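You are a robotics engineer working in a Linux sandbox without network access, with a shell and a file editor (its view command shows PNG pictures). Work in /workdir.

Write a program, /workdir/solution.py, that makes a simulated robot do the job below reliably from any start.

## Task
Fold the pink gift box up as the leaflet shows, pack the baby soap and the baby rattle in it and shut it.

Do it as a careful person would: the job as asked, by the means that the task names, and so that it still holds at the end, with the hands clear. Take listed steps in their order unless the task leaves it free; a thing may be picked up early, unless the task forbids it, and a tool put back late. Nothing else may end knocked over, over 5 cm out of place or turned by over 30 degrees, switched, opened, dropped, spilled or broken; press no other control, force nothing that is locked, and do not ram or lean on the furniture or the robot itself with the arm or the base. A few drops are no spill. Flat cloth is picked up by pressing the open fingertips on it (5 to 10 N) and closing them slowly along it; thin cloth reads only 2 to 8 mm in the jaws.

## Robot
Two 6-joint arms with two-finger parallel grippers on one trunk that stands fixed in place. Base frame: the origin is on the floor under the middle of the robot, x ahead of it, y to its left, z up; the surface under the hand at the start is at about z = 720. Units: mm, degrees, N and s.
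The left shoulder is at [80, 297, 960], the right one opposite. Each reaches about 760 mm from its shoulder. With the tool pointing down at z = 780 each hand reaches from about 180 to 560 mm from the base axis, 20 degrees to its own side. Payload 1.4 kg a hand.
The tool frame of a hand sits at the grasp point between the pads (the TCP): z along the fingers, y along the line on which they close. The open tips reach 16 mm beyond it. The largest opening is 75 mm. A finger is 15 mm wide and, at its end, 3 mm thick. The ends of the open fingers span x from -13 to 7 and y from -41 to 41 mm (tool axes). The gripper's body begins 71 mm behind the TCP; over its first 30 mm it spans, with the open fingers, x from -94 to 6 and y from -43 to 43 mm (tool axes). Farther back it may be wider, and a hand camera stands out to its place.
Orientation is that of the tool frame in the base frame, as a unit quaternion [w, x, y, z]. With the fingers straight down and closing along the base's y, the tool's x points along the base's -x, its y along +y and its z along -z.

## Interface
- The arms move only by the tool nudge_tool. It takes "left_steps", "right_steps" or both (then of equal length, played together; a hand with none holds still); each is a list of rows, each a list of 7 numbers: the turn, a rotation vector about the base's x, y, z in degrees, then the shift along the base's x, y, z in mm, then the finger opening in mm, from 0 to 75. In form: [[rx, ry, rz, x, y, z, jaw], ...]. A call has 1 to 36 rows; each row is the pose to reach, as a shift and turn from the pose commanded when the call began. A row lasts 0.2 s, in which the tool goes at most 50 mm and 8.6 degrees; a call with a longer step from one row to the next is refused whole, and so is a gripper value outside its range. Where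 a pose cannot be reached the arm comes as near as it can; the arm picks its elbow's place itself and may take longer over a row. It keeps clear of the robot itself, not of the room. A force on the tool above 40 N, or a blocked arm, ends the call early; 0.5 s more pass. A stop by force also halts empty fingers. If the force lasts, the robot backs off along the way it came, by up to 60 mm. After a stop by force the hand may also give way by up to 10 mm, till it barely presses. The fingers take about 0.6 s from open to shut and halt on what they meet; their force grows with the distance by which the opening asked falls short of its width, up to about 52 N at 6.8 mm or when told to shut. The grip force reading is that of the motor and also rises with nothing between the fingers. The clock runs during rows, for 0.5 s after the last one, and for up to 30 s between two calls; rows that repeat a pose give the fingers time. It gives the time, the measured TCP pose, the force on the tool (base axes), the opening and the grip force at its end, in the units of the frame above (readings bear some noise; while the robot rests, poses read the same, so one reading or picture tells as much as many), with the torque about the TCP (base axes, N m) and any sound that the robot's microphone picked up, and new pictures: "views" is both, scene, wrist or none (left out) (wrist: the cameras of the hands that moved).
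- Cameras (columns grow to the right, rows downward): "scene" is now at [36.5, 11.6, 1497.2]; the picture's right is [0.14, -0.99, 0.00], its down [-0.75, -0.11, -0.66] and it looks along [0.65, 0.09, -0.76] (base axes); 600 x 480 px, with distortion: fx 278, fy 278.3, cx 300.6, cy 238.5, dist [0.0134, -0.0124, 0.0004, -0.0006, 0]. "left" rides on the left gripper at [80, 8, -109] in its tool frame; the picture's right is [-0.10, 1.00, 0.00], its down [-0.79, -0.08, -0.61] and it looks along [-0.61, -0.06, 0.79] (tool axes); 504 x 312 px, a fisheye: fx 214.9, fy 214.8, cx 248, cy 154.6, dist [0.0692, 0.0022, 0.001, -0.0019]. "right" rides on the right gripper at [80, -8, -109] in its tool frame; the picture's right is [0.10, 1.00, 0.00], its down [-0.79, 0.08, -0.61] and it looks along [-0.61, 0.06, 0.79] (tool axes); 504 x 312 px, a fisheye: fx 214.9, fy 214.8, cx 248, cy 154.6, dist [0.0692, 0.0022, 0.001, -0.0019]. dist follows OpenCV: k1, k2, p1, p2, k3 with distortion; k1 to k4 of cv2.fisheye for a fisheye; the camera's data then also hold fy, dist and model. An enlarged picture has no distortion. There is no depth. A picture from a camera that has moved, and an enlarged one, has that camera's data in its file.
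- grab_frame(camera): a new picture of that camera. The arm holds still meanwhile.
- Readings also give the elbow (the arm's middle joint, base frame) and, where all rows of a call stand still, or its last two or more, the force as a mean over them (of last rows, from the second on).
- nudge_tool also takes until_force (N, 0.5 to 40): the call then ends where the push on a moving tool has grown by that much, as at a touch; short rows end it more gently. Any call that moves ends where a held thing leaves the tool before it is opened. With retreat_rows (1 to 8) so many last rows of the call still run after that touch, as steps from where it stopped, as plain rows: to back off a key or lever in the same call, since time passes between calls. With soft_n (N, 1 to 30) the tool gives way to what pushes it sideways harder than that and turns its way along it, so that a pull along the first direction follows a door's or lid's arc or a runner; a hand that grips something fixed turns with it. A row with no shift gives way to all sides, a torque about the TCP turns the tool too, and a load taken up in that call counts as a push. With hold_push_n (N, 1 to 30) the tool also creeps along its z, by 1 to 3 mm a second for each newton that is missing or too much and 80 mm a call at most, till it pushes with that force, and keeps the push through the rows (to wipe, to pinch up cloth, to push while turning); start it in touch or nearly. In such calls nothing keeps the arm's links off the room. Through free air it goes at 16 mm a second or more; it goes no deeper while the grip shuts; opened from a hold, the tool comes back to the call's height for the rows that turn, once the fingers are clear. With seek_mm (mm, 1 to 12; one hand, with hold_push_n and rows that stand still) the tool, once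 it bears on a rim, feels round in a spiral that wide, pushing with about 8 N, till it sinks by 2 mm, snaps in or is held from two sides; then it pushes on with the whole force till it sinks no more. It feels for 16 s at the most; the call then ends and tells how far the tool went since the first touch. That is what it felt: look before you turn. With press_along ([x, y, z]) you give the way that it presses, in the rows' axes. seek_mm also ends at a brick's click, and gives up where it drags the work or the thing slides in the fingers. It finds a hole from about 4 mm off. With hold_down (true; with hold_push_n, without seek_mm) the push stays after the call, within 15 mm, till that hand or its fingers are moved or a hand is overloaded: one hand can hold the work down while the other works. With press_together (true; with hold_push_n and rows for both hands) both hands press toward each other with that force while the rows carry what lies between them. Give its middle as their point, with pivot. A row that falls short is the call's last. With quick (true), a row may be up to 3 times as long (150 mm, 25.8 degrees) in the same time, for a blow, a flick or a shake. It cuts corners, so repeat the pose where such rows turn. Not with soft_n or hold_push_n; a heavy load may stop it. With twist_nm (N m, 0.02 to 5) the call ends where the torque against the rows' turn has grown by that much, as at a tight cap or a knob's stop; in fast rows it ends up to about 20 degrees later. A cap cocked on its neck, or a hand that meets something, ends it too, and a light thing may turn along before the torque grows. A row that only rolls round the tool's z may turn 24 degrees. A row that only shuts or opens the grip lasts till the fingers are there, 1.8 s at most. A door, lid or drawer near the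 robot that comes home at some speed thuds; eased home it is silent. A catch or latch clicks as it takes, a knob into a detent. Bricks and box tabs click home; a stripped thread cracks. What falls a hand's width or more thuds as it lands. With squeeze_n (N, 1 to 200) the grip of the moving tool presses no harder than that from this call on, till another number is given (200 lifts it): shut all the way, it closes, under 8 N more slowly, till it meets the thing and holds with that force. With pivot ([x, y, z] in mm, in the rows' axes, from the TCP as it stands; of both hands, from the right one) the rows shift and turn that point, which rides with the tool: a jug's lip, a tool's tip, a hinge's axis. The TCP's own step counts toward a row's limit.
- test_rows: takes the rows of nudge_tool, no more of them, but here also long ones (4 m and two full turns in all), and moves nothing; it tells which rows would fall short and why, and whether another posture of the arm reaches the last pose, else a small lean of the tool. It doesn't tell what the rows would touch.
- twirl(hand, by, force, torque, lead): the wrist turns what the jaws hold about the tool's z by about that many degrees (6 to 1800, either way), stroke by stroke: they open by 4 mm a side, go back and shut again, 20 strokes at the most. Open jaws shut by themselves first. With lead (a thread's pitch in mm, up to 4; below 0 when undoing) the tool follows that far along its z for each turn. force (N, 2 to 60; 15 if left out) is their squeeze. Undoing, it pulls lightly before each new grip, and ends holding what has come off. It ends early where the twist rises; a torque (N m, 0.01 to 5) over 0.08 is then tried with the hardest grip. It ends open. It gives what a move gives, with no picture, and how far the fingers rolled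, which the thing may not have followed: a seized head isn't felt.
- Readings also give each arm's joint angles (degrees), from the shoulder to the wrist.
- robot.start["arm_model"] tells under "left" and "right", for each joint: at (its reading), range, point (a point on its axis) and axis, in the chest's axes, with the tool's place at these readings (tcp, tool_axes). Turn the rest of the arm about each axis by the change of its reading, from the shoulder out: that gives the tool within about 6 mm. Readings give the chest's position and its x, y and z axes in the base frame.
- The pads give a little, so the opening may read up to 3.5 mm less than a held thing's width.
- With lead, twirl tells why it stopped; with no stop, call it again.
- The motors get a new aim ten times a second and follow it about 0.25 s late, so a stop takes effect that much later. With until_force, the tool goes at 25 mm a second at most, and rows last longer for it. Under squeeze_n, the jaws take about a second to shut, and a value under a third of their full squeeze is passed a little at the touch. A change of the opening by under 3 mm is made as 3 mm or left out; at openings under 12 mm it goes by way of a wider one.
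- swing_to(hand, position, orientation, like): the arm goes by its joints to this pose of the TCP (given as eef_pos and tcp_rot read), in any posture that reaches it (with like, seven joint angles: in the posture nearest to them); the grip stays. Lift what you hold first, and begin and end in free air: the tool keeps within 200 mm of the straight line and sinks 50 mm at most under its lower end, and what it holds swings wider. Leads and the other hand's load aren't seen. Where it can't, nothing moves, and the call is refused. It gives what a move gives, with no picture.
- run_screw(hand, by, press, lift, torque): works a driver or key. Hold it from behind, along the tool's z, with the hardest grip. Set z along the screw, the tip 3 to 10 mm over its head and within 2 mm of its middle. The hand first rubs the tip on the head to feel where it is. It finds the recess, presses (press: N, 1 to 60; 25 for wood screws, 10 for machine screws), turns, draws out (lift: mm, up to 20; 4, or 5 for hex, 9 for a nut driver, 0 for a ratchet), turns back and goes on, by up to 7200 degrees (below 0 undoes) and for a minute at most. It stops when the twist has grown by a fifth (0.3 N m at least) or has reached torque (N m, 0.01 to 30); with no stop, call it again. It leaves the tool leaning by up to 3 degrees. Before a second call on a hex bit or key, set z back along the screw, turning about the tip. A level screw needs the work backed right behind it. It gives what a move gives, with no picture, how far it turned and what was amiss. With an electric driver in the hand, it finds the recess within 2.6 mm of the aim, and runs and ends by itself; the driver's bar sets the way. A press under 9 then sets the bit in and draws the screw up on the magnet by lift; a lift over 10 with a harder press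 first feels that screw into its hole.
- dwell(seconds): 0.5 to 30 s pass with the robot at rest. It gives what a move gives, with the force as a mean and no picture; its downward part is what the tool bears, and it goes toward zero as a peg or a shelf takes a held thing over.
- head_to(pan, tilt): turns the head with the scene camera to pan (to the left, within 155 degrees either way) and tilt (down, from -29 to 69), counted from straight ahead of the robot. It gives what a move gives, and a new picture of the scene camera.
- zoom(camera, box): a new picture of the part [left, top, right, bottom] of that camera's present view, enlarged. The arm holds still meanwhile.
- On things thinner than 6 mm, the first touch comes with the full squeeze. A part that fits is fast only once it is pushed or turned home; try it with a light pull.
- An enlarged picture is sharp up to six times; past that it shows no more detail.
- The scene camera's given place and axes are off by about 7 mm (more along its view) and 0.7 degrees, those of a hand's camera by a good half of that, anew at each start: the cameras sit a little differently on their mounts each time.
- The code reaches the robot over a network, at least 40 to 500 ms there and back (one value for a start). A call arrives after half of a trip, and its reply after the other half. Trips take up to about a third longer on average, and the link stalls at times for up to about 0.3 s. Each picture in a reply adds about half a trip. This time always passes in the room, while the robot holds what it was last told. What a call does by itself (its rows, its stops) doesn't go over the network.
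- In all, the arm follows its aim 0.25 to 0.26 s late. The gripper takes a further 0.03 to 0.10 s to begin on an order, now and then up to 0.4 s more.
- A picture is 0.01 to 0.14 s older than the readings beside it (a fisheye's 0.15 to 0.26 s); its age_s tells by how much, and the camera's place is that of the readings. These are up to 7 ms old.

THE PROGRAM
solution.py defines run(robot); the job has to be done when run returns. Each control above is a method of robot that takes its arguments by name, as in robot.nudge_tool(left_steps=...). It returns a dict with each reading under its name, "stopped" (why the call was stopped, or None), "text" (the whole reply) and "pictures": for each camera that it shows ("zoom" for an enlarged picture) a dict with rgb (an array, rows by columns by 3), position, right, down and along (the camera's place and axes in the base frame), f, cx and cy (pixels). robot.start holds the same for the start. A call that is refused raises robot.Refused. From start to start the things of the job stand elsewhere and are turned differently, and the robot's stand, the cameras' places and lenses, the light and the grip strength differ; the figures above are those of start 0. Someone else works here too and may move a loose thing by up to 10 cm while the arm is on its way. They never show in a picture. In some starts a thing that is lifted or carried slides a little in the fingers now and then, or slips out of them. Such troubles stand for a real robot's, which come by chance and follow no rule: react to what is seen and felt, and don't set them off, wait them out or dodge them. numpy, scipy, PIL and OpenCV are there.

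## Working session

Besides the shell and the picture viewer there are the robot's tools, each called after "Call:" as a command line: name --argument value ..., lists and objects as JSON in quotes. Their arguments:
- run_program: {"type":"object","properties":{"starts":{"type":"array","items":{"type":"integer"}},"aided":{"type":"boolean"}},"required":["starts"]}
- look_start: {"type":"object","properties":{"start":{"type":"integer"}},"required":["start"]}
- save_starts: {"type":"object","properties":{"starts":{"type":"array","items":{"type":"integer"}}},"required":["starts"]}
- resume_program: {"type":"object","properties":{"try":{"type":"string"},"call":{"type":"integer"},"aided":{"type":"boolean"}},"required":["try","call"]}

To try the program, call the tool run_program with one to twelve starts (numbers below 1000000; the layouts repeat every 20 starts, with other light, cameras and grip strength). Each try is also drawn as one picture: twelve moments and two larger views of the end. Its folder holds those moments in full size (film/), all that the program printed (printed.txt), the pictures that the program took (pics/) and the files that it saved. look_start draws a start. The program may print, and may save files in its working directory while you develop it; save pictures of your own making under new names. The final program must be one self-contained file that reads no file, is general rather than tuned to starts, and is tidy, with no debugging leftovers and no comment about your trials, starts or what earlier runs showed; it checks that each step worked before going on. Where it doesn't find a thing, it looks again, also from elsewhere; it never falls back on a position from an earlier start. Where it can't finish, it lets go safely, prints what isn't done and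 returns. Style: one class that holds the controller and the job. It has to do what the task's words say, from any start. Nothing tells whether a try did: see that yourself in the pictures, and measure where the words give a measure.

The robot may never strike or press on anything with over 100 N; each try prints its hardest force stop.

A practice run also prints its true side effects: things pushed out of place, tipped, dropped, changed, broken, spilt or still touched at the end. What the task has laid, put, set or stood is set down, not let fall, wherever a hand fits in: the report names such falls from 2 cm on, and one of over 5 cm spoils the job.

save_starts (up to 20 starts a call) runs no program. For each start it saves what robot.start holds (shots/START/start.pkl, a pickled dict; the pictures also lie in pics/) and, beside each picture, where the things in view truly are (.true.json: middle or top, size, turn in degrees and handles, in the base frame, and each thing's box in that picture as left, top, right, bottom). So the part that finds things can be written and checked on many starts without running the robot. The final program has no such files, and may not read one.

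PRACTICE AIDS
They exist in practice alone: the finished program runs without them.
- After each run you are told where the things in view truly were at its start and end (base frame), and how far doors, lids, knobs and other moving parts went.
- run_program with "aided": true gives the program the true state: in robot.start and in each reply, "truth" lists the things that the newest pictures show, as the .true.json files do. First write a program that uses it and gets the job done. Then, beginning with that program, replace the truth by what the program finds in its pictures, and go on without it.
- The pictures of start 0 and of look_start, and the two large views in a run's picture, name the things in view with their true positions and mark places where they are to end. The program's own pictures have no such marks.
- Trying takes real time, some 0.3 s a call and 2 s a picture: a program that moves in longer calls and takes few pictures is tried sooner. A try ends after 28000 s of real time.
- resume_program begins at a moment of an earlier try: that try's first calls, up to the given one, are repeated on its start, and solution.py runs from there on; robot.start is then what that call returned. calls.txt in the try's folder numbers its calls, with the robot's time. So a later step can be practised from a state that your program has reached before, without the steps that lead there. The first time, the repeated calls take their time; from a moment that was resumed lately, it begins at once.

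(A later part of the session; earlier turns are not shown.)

```bash
cd /workdir && ls && ls runs 2>/dev/null | tail -20; cat dev/tq.sh; cat dev/tr.sh; wc -l src/*.py
```

```text
__pycache__
b.sh
b2.sh
dev
pics
runs
shots
solution.py
src
start0
066_start111
067_start112
067_start113
067_start114
067_start115
067_start116
067_start117
067_start118
067_start119
067_start123
067_start127
067_start135
067_start138
068_start100
068_start105
068_start108
068_start112
068_start115
068_start127
068_start55
#!/bin/bash
# tq.sh RUN [grep]: compact trace
egrep "${2:-.}" /workdir/runs/$1/trace.txt | sed 's/  */ /g; s/\[ /[/g; s/\. / /g; s/\.\]/]/g; s/^\([0-9]*\) [0-9]* \([a-z]\)[a-z_]*:/\1 \2/' | cut -c1-${W:-170}
#!/bin/bash
# tr.sh RUN FROM TO [grep]
awk -v a=$2 -v b=$3 '$1>=a && $1<=b' /workdir/runs/$1/trace.txt | egrep "${4:-.}" | sed 's/  */ /g; s/\[ /[/g; s/\. / /g; s/\.\]/]/g; s/top=82([0-9]*) //; s/inner=98([0-9]*) //' | cut -c1-${W:-190}
  470 src/00_head.py
  200 src/10_motion.py
  273 src/20_sight.py
  361 src/30_fold.py
  191 src/40_pack.py
   88 src/45_shut.py
  188 src/50_job.py
 1771 total
```

```bash
cd /workdir && cat src/40_pack.py
```

```text
    # Finding and carrying the things

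    @staticmethod
    def find_thing(camera, thing, middle, reach):
        """Search a square of the table for the round mark on a thing, then for its outline round the mark.

        The outline is told by a change of hue, since shadows and the table's joints change the brightness too.
        """
        grid = table_grid(*np.add.outer(middle, [-reach, reach]), 1, THINGS_TOP)
        pixels = project(camera, grid)
        rgb = sample(camera.rgb, pixels)
        tint = thing.tint(*np.moveaxis(rgb, 2, 0)) / (rgb.max(2) + 1)
        tint[sample(camera.clear, pixels) < 0.99] = np.nan
        inner, outer = (np.array([np.roll(tint, np.round(radius * heading(angle)).astype(int), (0, 1))
                                  for angle in range(0, 360, 20)]) for radius in thing.mark + np.array([-2.5, 2.5]))
        contrast = np.sort(np.nan_to_num(inner - outer), 0)[2:9].mean(0)
        x, y, _ = grid[np.unravel_index(contrast.argmax(), contrast.shape)]
        if contrast.max() < 0.13:
            return False
        probes = thing.outline[:, 1:3] + np.array([-4, -2, 2, 4])[:, None, None] * thing.outline[:, 5:]

        def support(yaw):
            pixels = project(camera, laid_at(probes, (x, y, yaw), thing.rim))
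            colour = np.log(sample(camera.rgb, pixels) + 8)
            colour -= 0.85 * colour.mean(2, keepdims=True)
            step = np.linalg.norm(colour[:2] - colour[:1:-1], axis=2)
            return np.mean(np.tanh(step / 0.25) * sample(camera.clear, pixels).min(0))

        thing.place = np.array([x, y, max(range(-180, 180), key=support)])
        return True

    def locate(self, thing):
        """Find a thing with the scene camera; failing that, with the hands' cameras from above."""
        side = thing.hand.side
        squares = [] if thing.place is None else [(thing.place[:2], 120)]
        for middle, reach in squares + [((490, y * side), 270) for y in (300, 0, -300)]:
            camera = self.close_up(laid_at(reach * np.array(list(product((-1, 1), repeat=2))), (*middle, 0), 0))
            if self.find_thing(camera, thing, middle, reach):
                return
        for hand, y in product(self.hands[::side], (400, 160)):
            self.swing(hand, way([370, y * hand.side, TABLE + 240], DOWN, OPEN))
            self.wait(0.5)
            found = self.find_thing(self.camera(hand), thing, (470, y * hand.side), 270)
            self.park(hand)
            if found:
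                return
        raise RuntimeError(f'the {thing.name} is not to be seen')

    def is_packed(self, thing):
        outline = laid_at(thing.outline[:, 1:3], thing.place, 0) - [*self.place[:2], TABLE]
        x, y, _ = (outline @ turn(z=self.place[2])).T
        return abs(x).max() < 84 and y.min() > -63 and y.max() < 71

    def seats(self, thing):
        return [(*laid_at(np.array(seat[:2]), self.place, 0)[:2], self.place[2] + seat[2]) for seat in thing.seats]

    def stands(self, thing):
        """Ways to lay a thing down on the barest spot of table beside the workplace."""
        side, step = thing.hand.side, 3
        grid = table_grid((260, 540), (310, 490), step) * [1, side, 1]
        camera = self.close_up(grid)
        odd = (oddness(camera, grid) > 0.07) | (sample(camera.clear, project(camera, grid)) < 0.5)
        cost = cv2.blur(odd.astype(np.float32), (35, 45))
        cost += np.hypot(grid[..., 0] - 400, grid[..., 1] - 390 * side) / 2000
        inner = np.s_[22:-22, 22:-22]
        x, y, _ = grid[inner].reshape(-1, 3)[cost[inner].argmin()]
        offset = (thing.outline[:, 2].min() + thing.outline[:, 2].max()) / 2
        return [(*laid_at(np.array([0, -offset]), (x, y, yaw), 0)[:2], yaw)
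                for yaw in (90, -90, 60, 120, -60, -120, 30, 150, -30, -150, 0, 180)]

    @staticmethod
    def clutter(camera, thing):
        """Points on whatever lies round a thing, apart from the pink card."""
        grid = table_grid(*np.add.outer(thing.place[:2], [-130, 130]), 3)
        widened = thing.outline[:, 1:3] + 6 * thing.outline[:, 5:]
        own = project(camera, np.vstack([laid_at(widened, thing.place, height) for height in (0, THINGS_TOP)]))
        foreign = (camera.pink < 12).astype(np.uint8)
        cv2.fillConvexPoly(foreign, cv2.convexHull(np.round(own).astype(np.int32)), 0)
        odd = sample(foreign, project(camera, grid)) * (oddness(camera, grid) > 0.1)
        spots = grid[cv2.morphologyEx(odd, cv2.MORPH_OPEN, np.ones((3, 3))) > 0]
        return np.vstack([spots + UP * height for height in np.linspace(10, CLUTTER_TOP, 3)])

    def plan_carry(self, thing, goals, clutter):
        """A grip, a goal and a height to carry at with which the hand stays in reach and clear of all else.

        Tall things may stand behind this one, so the hand does not reach much beyond it.
        """
        hand, start = thing.hand, thing.place
        obstacles = np.vstack([raised_card(panel_frames(self.place, self.angles))] + [
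            laid_at(other.outline[:, 1:3], other.place, THINGS_TOP + CARD)
            for other in self.things if other is not thing and other.place is not None])
        farthest = max(540, laid_at(thing.outline[:, 1:3], start, 0)[:, 0].max() + 30)
        for roll, pitch, (y, yaw, width) in product((0, 9, -9), (10, 0, 22, 34, 45, -15), thing.grips):
            R = turn(z=yaw) @ tool_axes([1, 0, 0]) @ turn(y=-pitch) @ turn(x=roll)
            height = 2.5 + 6 * abs(sind(pitch)) + (width + 12) / 2 * abs(sind(roll))
            grip = way([0, y, height] - R @ TIP, R, width + 12)
            wide = vary(grip, jaw=min(OPEN, width + 36))
            pick = self.placed(wide, start)
            ahead = (hull(pick) @ [1, 0, -0.3]).max() + 0.3 * TABLE
            if ahead > farthest or not self.can_reach(hand, [pick], np.r_[obstacles, clutter]):
                continue
            for goal in goals:
                put = self.placed(grip, goal)
                tour = np.array([pick.p, put.p, PARKING * [1, hand.side, 1]])[:, :2]
                under = np.linspace(tour, np.roll(tour, 1, 0), 12).reshape(-1, 2)
                near = np.linalg.norm(obstacles[:, None, :2] - under, axis=2).min(1) < 100
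                lift = UP * (obstacles[near, 2].max(initial=TABLE + 10) + 22 - TABLE)
                above = vary(vary(pick, lift) if lift[2] > 110 else backed(pick, 110), jaw=OPEN)
                stops = [put, vary(put, lift), vary(pick, lift), above, vary(pick, [8, 0, 0]), vary(pick, [8, 0, 60])]
                if self.can_reach(hand, stops, obstacles):
                    return SimpleNamespace(grip=grip, wide=wide, width=width, goal=goal, lift=lift, above=above)
        return None

    def touch_down(self, hand, pose, force):
        """Lower the hand to the pose, making up for its sideways lag, till it bears on something.

        Gives the pose at which it then stands without a load, and how far above the given one that is.
        """
        self.go(hand, [vary(pose, UP * 45), vary(pose, UP * 26)], speed=10)
        if self.shortfall(hand)[2] < -9:
            raise RuntimeError(f'the {hand.name} hand has come down on something')
        pose = vary(pose, capped(self.shortfall(hand) * [1, 1, 0], 10))
        self.go(hand, [vary(pose, UP * 8)])
        self.go(hand, [vary(pose, force=-UP * force)] * 2, speed=3)
        floor = -self.shortfall(hand)[2]
        return vary(pose, UP * floor), floor

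    def look_closer(self, thing, above):
        """Look at a thing with the hand's camera from above; gives the clutter round it.

        If glare hides the thing from that camera, it is taken to lie where the scene camera has just seen it.
        """
        hand = thing.hand
        self.swing(hand, vary(above, [min(0, 400 - above.p[0]), 0, max(0, TABLE + 150 - above.p[2])]))
        self.go(hand, [above], speed=15)
        self.wait(0.5)
        camera = self.camera(hand)
        self.find_thing(camera, thing, thing.place[:2], 130)
        return self.clutter(camera, thing)

    def pick_up(self, thing, plan):
        hand, pick = thing.hand, self.placed(plan.wide, thing.place)
        self.go(hand, [vary(pick, UP * 60)], speed=15)
        down, floor = self.touch_down(hand, vary(pick, -UP * 2.5), 8)
        if floor > 10:
            raise RuntimeError(f'the fingers have not got down beside the {thing.name}')
        self.go(hand, [vary(down, UP * 2.5)] * 2)
        self.set_jaw(hand, 0, squeeze_n=thing.squeeze)
        self.set_jaw(hand, 0, 4)
        self.check_grip(thing, plan)
        hand.loaded = True
        self.go(hand, [vary(hand.way, UP * 15)], speed=4)
        self.go(hand, [vary(pick, plan.lift, jaw=0)], speed=12)
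        self.check_grip(thing, plan)

    def check_grip(self, thing, plan):
        if abs(self.opening(thing.hand) - plan.width) > 6:
            raise RuntimeError(f'the {thing.name} is not between the fingers')

    def put_down(self, thing, plan):
        hand, put = thing.hand, self.placed(vary(plan.grip, jaw=0), plan.goal)
        self.swing(hand, vary(put, plan.lift))
        self.check_grip(thing, plan)
        down, _ = self.touch_down(hand, put, 4)
        self.go(hand, [vary(down, -UP)] * 2)
        hand.loaded, thing.place = False, np.array(plan.goal)
        self.set_jaw(hand, plan.grip.jaw, 4)
        self.go(hand, [vary(hand.way, UP * 25)], speed=5)
        self.go(hand, [vary(put, UP * max(70, plan.lift[2]), jaw=plan.grip.jaw)], speed=15)

    def carry(self, thing, into_box, detour=True):
        """Move a thing into the box if that is asked and one grip will do, or else to a stand.

        With `detour`, a thing that is hard to get at amid clutter goes to a stand first.
        """
        stands, clutter = self.stands(thing), np.zeros((0, 3))
        goals = self.seats(thing) if into_box else stands
        for looks in range(3):
            choices = [(goals, clutter)] + [(stands, clutter)] * detour + [(goals, clutter[:0]), (stands, clutter[:0])]
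            plan, seen = next(filter(None, (self.plan_carry(thing, *choice) for choice in choices)), None), thing.place
            if not plan:
                raise RuntimeError(f'the {thing.name} is out of reach')
            clutter = self.look_closer(thing, plan.above)
            crowded = not looks and clearance(self.placed(plan.wide, thing.place), clutter) < 2
            if abs(wrap(thing.place - seen)).max() < 20 and not crowded:
                self.pick_up(thing, plan)
                self.put_down(thing, plan)
                break
            self.park(thing.hand)
        self.park(thing.hand)
```

```bash
cd /workdir && dev/tq.sh 068_start112 'PLAN|FIND|TROUBLE'; echo; W=170 dev/tr.sh 068_start112 800 860; ls runs/068_start112 runs/068_start112/film; cat dev/j6.py
```

```text
43 FIND locate:1342 baby soap scene True [491 262 -173] err [-0.1 -0.6 0 ] true [489 280 729 -173 0]
44 PLAN baby soap 0 (50, array([0 , -14.7, 19.3]), array([-7.9, -7.9, -89.8]), array([383.5, 391 , 90 ]), array([0., 0., 32]))
48 FIND look_closer:1442 baby soap left True [490 260 -172] err [-1.1 -2.6 1 ] true [489 280 729 -173 0]
67 FIND locate:1342 baby soap scene True [384.5 393 87 ] err [0 -1 -3] true [402 394 729 90 0]
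68 FIND locate:1342 baby rattle scene True [473 -284 154] err [-0.5 0.9 -3 ] true [484 -260 729 157 0]
68 PLAN baby rattle 0 (14, array([0 , -45.2, 19.3]), array([-7.9, -7.9, -89.8]), array([355, -484, 100]), array([0., 0., 32]))
72 FIND look_closer:1442 baby rattle right True [474 -285 157] err [0.5 -0.1 0 ] true [484 -260 729 157 0]
91 FIND locate:1342 baby rattle scene True [356 -482 96] err [-0.4 2.7 -4 ] true [383 -480 729 100 0]
791 FIND locate:1342 baby soap scene True [384.5 392 88 ] err [0 -2 -2] true [402 394 729 90 0]
792 FIND locate:1342 baby rattle scene True [359 -483 96] err [2.6 1.7 -4 ] true [383 -480 729 100 0]
793 PLAN baby soap 0 (50, array([-2.5, -14.8, 24 ]), array([-0.8, -14.9, -88.8]), array([413.2, 62.3, 360.8]), array([0 , 0 , 77.5]))
797 FIND look_closer:1442 baby soap left True [382.5 392 90 ] err [-2 -2 0] true [402 394 729 90 0]
819 FIND locate:1342 baby soap scene True [414.2 63.3 0 ] err [3.5 -0.2 -1 ] true [411 46 732 1 0]
820 FIND locate:1342 baby rattle scene True [359 -483 96] err [2.6 1.7 -4 ] true [383 -480 729 100 0]
821 PLAN baby rattle 0 (52, array([0 , 0 , 18.5]), array([-0., -0., -125]), array([338.8, 14.7, 160.8]), array([0., 0., 188]))
825 FIND look_closer:1442 baby rattle right True [357 -482 99] err [0.6 2.7 -1 ] true [383 -480 729 100 0]
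829 TROUBLE RuntimeError('stopped in row 4 (right hand): the force on the tool passed its limit at 40 N (the readings are from after the stop); the commanded pose is now 
841 FIND locate:1342 baby soap scene True [414.2 63.3 1 ] err [3.5 -0.2 0 ] true [411 46 732 1 0]
842 FIND locate:1342 baby rattle scene True [358 -483 96] err [1.6 1.7 -4 ] true [383 -480 729 100 0]
843 PLAN baby rattle 0 (52, array([0 , 0 , 18.5]), array([-0., -0., -125]), array([338.7, 14.6, 160.8]), array([0 , 0 , 188.2]))
847 FIND look_closer:1442 baby rattle right True [358 -484 100] err [1.6 0.7 0 ] true [383 -480 729 100 0]
869 FIND locate:1342 baby soap scene True [414.2 63.3 -1 ] err [3.5 -0.2 -2 ] true [411 46 732 1 0]
870 FIND locate:1342 baby rattle scene True [344.7 15.6 160 ] err [3.1 0.3 -2 ] true [350 41 732 162 0]

800 1740 touch_down:1427 l [-30 -385 19][-30 -310 7] j75 g0 F[3 1 1] [376 44 -179] 
801 1741 touch_down:1428 l [-29 -383 10][-30 -308 0] j74 g0 F[-3 -1 14] [376 44 -179] 
802 1743 pick_up:1451 l [-29 -385 11][-30 -310 1] j75 g0 F[-2 0 -2] [376 44 -179] 
803 1747 pick_up:1452 l [-29 -374 9][-30 -322 2] j51 g7 F[-1 0 1] [376 44 -179] 
804 1749 pick_up:1453 l [-29 -374 9][-30 -322 2] j51 g8 F[-2 0 0] [376 44 -179] 
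805 1751 pick_up:1456 l [-31 -373 22][-31 -322 15] j51 g8 F[0 0 -4] [376 44 -179] 
806 1753 pick_up:1457 l [-26 -373 87][-26 -321 79] j51 g7 F[1 -1 -2] [376 44 -179] 
807 1758 put_down:1466 l [-57 -2 85][-6 0 78] j51 g8 F[5 -4 1] [376 44 -179] 
808 1760 touch_down:1423 l [-55 -3 36][-3 -2 29] j51 g7 F[0 0 2] [376 44 -179] 
809 1762 touch_down:1427 l [-61 1 17][-9 2 10] j51 g8 F[5 -2 1] [376 44 -179] 
810 1764 touch_down:1428 l [-61 2 14][-9 3 7] j51 g6 F[1 1 10] [376 44 -179] 
811 1765 put_down:1469 l [-61 1 13][-10 2 6] j51 g7 F[-1 3 0] [376 44 -179] 
812 1768 put_down:1471 l [-68 2 15][-5 3 6] j62 g0 F[-2 3 0] [376 44 -179] 
813 1770 put_down:1472 l [-71 4 36][-8 5 27] j62 g0 F[0 1 -3] [376 44 -179] 
814 1772 put_down:1473 l [-67 0 88][-5 2 79] j62 g0 F[1 -1 -3] [376 44 -179] 
815 1775 carry:1494 l [81 -415 205][84 -338 204] j75 g0 F[-3 -3 1] [376 44 -179] 
818 LOOK pack:1690 [1] err [2.4 0.2 -0.2] lid=6(1) 
819 FIND locate:1342 baby soap scene True [414.2 63.3 0 ] err [3.5 -0.2 -1 ] true [411 46 732 1 0]
820 FIND locate:1342 baby rattle scene True [359 -483 96] err [2.6 1.7 -4 ] true [383 -480 729 100 0]
821 PLAN baby rattle 0 (52, array([0 , 0 , 18.5]), array([-0., -0., -125]), array([338.8, 14.7, 160.8]), array([0., 0., 188]))
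822 1784 look_closer:1438 r [8 495 187][45 562 188] j75 g0 F[5 -2 -1] [376 44 -179] 
823 1785 look_closer:1439 r [9 494 188][47 560 188] j75 g0 F[5 -3 -1] [376 44 -179] 
825 FIND look_closer:1442 baby rattle right True [357 -482 99] err [0.6 2.7 -1 ] true [383 -480 729 100 0]
826 1790 pick_up:1447 r [16 492 61][50 560 62] j75 g0 F[0 0 2] [376 44 -179] 
827 1792 touch_down:1423 r [16 493 25][51 561 25] j75 g0 F[-1 1 2] [376 44 -179] 
828 1794 touch_down:1427 r [8 491 12][43 559 12] j75 g0 F[4 -3 3] [376 44 -179] 
829 1796 touch_down:1428 r [6 485 0][41 553 0] j75 g0 F[-1 0 4] [376 44 -179] 
829 TROUBLE RuntimeError('stopped in row 4 (right hand): the force on the tool passed its limit at 40 N (the readings are from after the stop); the commanded pose is now 
830 1798 let_go:1735 l [90 -413 206][90 -337 205] j75 g0 F[-4 0 1] [376 44 -179] 
831 1800 let_go:1735 r [5 485 0][40 552 0] j75 g0 F[-1 1 6] [376 44 -179] 
832 1802 let_go:1737 r [5 485 38][40 552 38] j75 g0 F[1 0 -2] [376 44 -179] 
833 1804 let_go:1738 r [2 486 110][37 554 110] j75 g0 F[0 0 -2] [376 44 -179] 
835 1807 let_go:1741 l [85 -414 201][86 -338 201] j75 g0 F[3 2 -1] [376 44 -179] 
837 1810 let_go:1741 r [92 426 205][94 502 205] j75 g0 F[-2 1 1] [376 44 -179] 
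840 LOOK pack:1690 [1] err [2.3 0.1 -0.2] lid=5(1) 
841 FIND locate:1342 baby soap scene True [414.2 63.3 1 ] err [3.5 -0.2 0 ] true [411 46 732 1 0]
842 FIND locate:1342 baby rattle scene True [358 -483 96] err [1.6 1.7 -4 ] true [383 -480 729 100 0]
843 PLAN baby rattle 0 (52, array([0 , 0 , 18.5]), array([-0., -0., -125]), array([338.7, 14.6, 160.8]), array([0 , 0 , 188.2]))
844 1819 look_closer:1438 r [10 493 188][46 560 188] j75 g0 F[4 -3 -2] [376 44 -179] 
845 1821 look_closer:1439 r [10 492 189][47 559 189] j75 g0 F[4 -3 -1] [376 44 -179] 
847 FIND look_closer:1442 baby rattle right True [358 -484 100] err [1.6 0.7 0 ] true [383 -480 729 100 0]
848 1826 pick_up:1447 r [15 492 61][49 560 61] j75 g0 F[-1 0 1] [376 44 -179] 
849 1828 touch_down:1423 r [14 493 25][47 561 25] j75 g0 F[-1 0 2] [376 44 -179] 
850 1829 touch_down:1427 r [8 496 9][41 564 9] j75 g0 F[3 -1 1] [376 44 -179] 
851 1831 touch_down:1428 r [9 495 0][42 564 1] j75 g0 F[-2 2 13] [376 44 -179] 
852 1833 pick_up:1451 r [10 494 0][43 562 0] j75 g0 F[-3 3 -2] [376 44 -179] 
853 1836 pick_up:1452 r [15 504 1][38 552 1] j51 g15 F[-2 2 0] [376 44 -179] 
854 1838 pick_up:1453 r [15 504 1][38 552 1] j51 g15 F[-3 2 0] [376 44 -179] 
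855 1840 pick_up:1456 r [14 505 15][37 552 15] j51 g14 F[1 0 -3] [376 44 -179] 
856 1844 pick_up:1457 r [14 503 187][37 550 188] j51 g15 F[0 1 -3] [376 44 -179] 
857 1848 put_down:1466 r [56 7 188][26 49 188] j51 g15 F[7 5 -2] [376 44 -179] 
858 1853 touch_down:1423 r [61 7 28][30 50 27] j51 g15 F[0 0 1] [376 44 -179] 
859 1855 touch_down:1427 r [52 7 10][22 50 9] j51 g15 F[5 5 1] [376 44 -179] 
860 1856 touch_down:1428 r [50 6 4][20 48 4] j51 g15 F[-1 -2 8] [376 44 -179] 
runs/068_start112:
calls.txt
film
film.png
pics
printed.txt
rec.pkl
solution.py
trace.txt

runs/068_start112/film:
00_0s.png
01_66s.png
02_123s.png
03_229s.png
04_413s.png
05_639s.png
06_791s.png
07_1089s.png
08_1485s.png
09_1778s.png
10_1872s.png
11_1971s.png
def job(s,r):
    trace(s,r)
    room=s.make_room; normal=s.stands
    def crowded_room():
        if min(norm(s.place[:2]-p) for p in ((429,115),(320,15),(301,37),(295,79)))<2.5+8 and abs(wrap(s.place[2]+158))>8:
            print('rattle goes beside the panel')
            s.stands=lambda th: normal(th) if th is s.things[0] else [(x,-484,yaw) for x,yaw in ((355,100),(355,120),(355,80),(420,-100),(420,-120))]
        try: room()
        finally: s.stands=normal
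    s.make_room=crowded_room
    s.run()
```

```bash
cd /workdir && cat src/50_job.py
```

```text
    # The job

    def centre_box(self, slack=(16, 25, 4)):
        """Slide the box to the workplace unless it lies near enough; if it is hard to move, less near will do."""
        for leeway in (1, 1, 1, 1.2, 1.5, 2, 2.5, 2.5):
            if (abs(wrap(self.place - WORKPLACE)) < leeway * np.array(slack)).all():
                return
            (self.carry_tray if self.angles['front'] > 84 else self.drag_blank)(WORKPLACE)
        raise RuntimeError('the box does not follow the hands')

    def get_bearings(self):
        for hand in self.hands:
            hand.views, hand.glimpses = [], []
        self.calibrate_scene()
        self.calibrate(4)

    def make_room(self):
        """Lay the things aside, out of the way of the blank and of the hands that fold it."""
        for thing in self.things:
            for carried in range(6):
                self.locate(thing)
                if abs(thing.place[1]) > 345:
                    break
                if carried == 5:
                    raise RuntimeError(f'the {thing.name} is still in the way')
                self.carry(thing, into_box=False)

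    def lay_out_blank(self):
        self.look(slack=8)
        self.centre_box((10, 12, 3))
        self.calibrate(len(SURVEY))

    def fold_sides(self):
        """Fold up both sides. The inner wall is lifted a little first, so that a finger fits under it later."""
        for name, *how in (('inner', 7, 124), ('right side', 88, 158, 6, 17), ('left side', 88, 158, 6, 17)):
            self.look()
            if self.angles[name] < how[0]:
                self.centre_box()
                self.fold_up(self.left, name, *how)
        self.park(self.left)

    def fold_ears(self):
        """Fold in the ears at each end with one hand, while the other holds the box."""
        for end, hand, holder, spot in (
                ('back', self.right, self.left, pressing((0, -95), 17, LEANING)),
                ('front', self.left, self.right, pressing((0, 200), 16, jaw=OPEN))):
            self.look()
            self.centre_box()
            self.hold(holder, spot)
            for side in ('right', 'left'):
                self.fold_ear(hand, f'{side} {end} ear')
            self.park(hand)
            self.rise(holder)
            self.park(holder)

    def front_is_locked(self):
        self.look()
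        return 'click' in self.heard and self.angles['front'] > 84

    def fold_front(self):
        """Raise the front wall, roll it over the ears and make sure that its tabs have clicked home."""
        if not self.front_is_locked():
            self.centre_box((10, 14, 4))
            self.hold(self.right, pressing((15, 22), 20, turn(z=19) @ tool_axes([-1, 0, 0]) @ turn(y=28)))
            self.heard = ''
            if self.angles['front'] < 20:
                self.push_over()
            self.roll_over()
            self.squeeze_front()
            if 'click' in self.heard:
                self.unclamp()
                self.rise(self.right)
            else:
                self.press_tabs()
            self.park(self.right)
            self.park(self.left)
            if not self.front_is_locked():
                raise RuntimeError('the tabs have not clicked home')
        self.angles.update(dict.fromkeys(('front', 'right side', 'left side', 'right front ear', 'left front ear'), 90),
                           top=82, inner=98)

    def fold_wings_and_flap(self):
        for name, *how in (('right wing', 86, 158, 5, 10), ('left wing', 86, 158, 5, 10), ('flap', 55, 107, 7)):
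            self.look()
            if self.angles[name] < how[0]:
                self.centre_box((14, 20, 3))
                self.fold_up(self.right, name, *how)
                self.park(self.right)

    def fold_back(self):
        """Raise the back wall. It springs back half way till the shut lid holds it."""
        self.look()
        self.centre_box((10, 12, 3))
        self.clamp_front(10)
        if self.angles['back'] + self.angles['lid'] < 10:
            self.lift_lid()
        self.raise_back()
        self.unclamp()
        self.park(self.left)
        self.park(self.right)
        self.look()
        if self.angles['back'] < 28:
            raise RuntimeError('the back wall has not come up')

    def pack(self):
        for carried in range(8):
            self.look()
            self.centre_box((20, 25, 8))
            for thing in self.things:
                self.locate(thing)
            outside = [thing for thing in self.things if not self.is_packed(thing)]
            if not outside:
                return
            self.carry(outside[0], into_box=True, detour=carried < 3)
        raise RuntimeError('the things do not lie in the box')

    def shut(self):
        """Lower the lid, tuck its flap in and press it home; then see that it stays so by itself."""
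        self.look()
        if self.angles['back'] + self.angles['lid'] < 174:
            self.centre_box()
            self.lower_lid()
            self.look(self.left)
            self.check_pin()
            self.tuck_flap()
            self.look(self.left)
            if self.angles['flap'] < 72:
                raise RuntimeError('the flap has stayed outside')
            self.press_lid()
            self.park(self.left)
            self.park(self.right)
        self.wait(10)
        self.look()
        if self.angles['back'] + self.angles['lid'] < 174:
            raise RuntimeError('the lid does not stay shut')

    def let_go(self):
        """From wherever the hands are: lower what they still carry, open them a little and draw them back."""
        for hand in self.hands:
            hand.q = self.readings(hand)
            hand.way = way(*true_pose(hand, hand.q), hand.way.jaw)
            hand.aim = hand.q, hand.way.jaw
        for hand in self.hands:
            loaded, hand.loaded = hand.loaded, False
            with suppress(RuntimeError, self.robot.Refused):
                if loaded and self.opening(hand) > 8:
                    self.go(hand, [vary(hand.way, UP * (TABLE + 21 - hand.way.p[2]))], until_force=12)
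            with suppress(RuntimeError, self.robot.Refused):
                hand.q = self.readings(hand)
                grips = loaded or self.reply[hand.name + '_finger_force'] > 4
                hand.way = way(*true_pose(hand, hand.q), min(OPEN, self.opening(hand) + 14 * grips))
                self.set_jaw(hand, hand.way.jaw, 4)
                if hand.way.p[2] < TABLE + 170:
                    self.go(hand, [backed(hand.way, 40)])
                    self.rise(hand, 130)
        for hand in self.hands:
            with suppress(RuntimeError, self.robot.Refused):
                self.park(hand)

    def run(self):
        steps = {
            'find the box': self.get_bearings,
            'make room': self.make_room,
            'lay out the blank': self.lay_out_blank,
            'fold up the sides': self.fold_sides,
            'fold in the ears': self.fold_ears,
            'lock the front wall': self.fold_front,
            'fold the wings and the flap': self.fold_wings_and_flap,
            'raise the back wall': self.fold_back,
            'pack the things': self.pack,
            'shut the lid': self.shut,
        }
        for number, (name, step) in enumerate(steps.items()):
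            for _ in range(5):
                try:
                    step()
                    break
                except Exception as trouble:
                    print(f'Trouble in the step "{name}": {trouble}')
                    self.let_go()
            else:
                print('Not done:', '; '.join(list(steps)[number:]))
                return
        print('The box is folded, packed and shut.')


def run(robot):
    GiftBoxJob(robot).run()
```

```bash
cd /workdir && ls runs/068_start112/pics | tail -40; cat runs/068_start112/printed.txt | tail -30; sed -n 822,832p runs/068_start112/calls.txt | cut -c1-400
```

```text
902_scene.json
902_scene.png
903_zoom.json
903_zoom.png
904_zoom.json
904_zoom.png
905_zoom.json
905_zoom.png
906_zoom.json
906_zoom.png
910_right.json
910_right.png
930_scene.json
930_scene.png
931_zoom.json
931_zoom.png
932_zoom.json
932_zoom.png
933_zoom.json
933_zoom.png
935_scene.json
935_scene.png
936_zoom.json
936_zoom.png
939_zoom.json
939_zoom.png
940_left.json
940_left.png
953_zoom.json
953_zoom.png
954_left.json
954_left.png
963_zoom.json
963_zoom.png
964_left.json
964_left.png
974_scene.json
974_scene.png
975_zoom.json
975_zoom.png
rattle goes beside the panel
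NOTE 597 1255.2 stopped in row 8 (left hand): the held thing left the tool; the commanded pose is now the  ['stopped in row 8 (left hand): the held thing left the tool; the commanded pose is now the measured one']
NOTE 617 1312.0  ['heard: click, click']
NOTE 829 1796.5 stopped in row 4 (right hand): the force on the tool passed its limit at 40 N (the reading ['stopped in row 4 (right hand): the force on the tool passed its limit at 40 N (the readings are from after the stop); the commanded pose is now the me']
Trouble in the step "pack the things": stopped in row 4 (right hand): the force on the tool passed its limit at 40 N (the readings are from after the stop); the commanded pose is now the measured one
   at call 829
The box is folded, packed and shut.
822 1784.4 s nudge_tool
823 1785.6 s nudge_tool
824 1787.1 s dwell
825 1787.7 s grab_frame
826 1790.8 s nudge_tool
827 1792.7 s nudge_tool
828 1794.5 s nudge_tool
829 1796.5 s nudge_tool
830 1798.3 s nudge_tool
831 1800.1 s nudge_tool
832 1802.6 s nudge_tool
```

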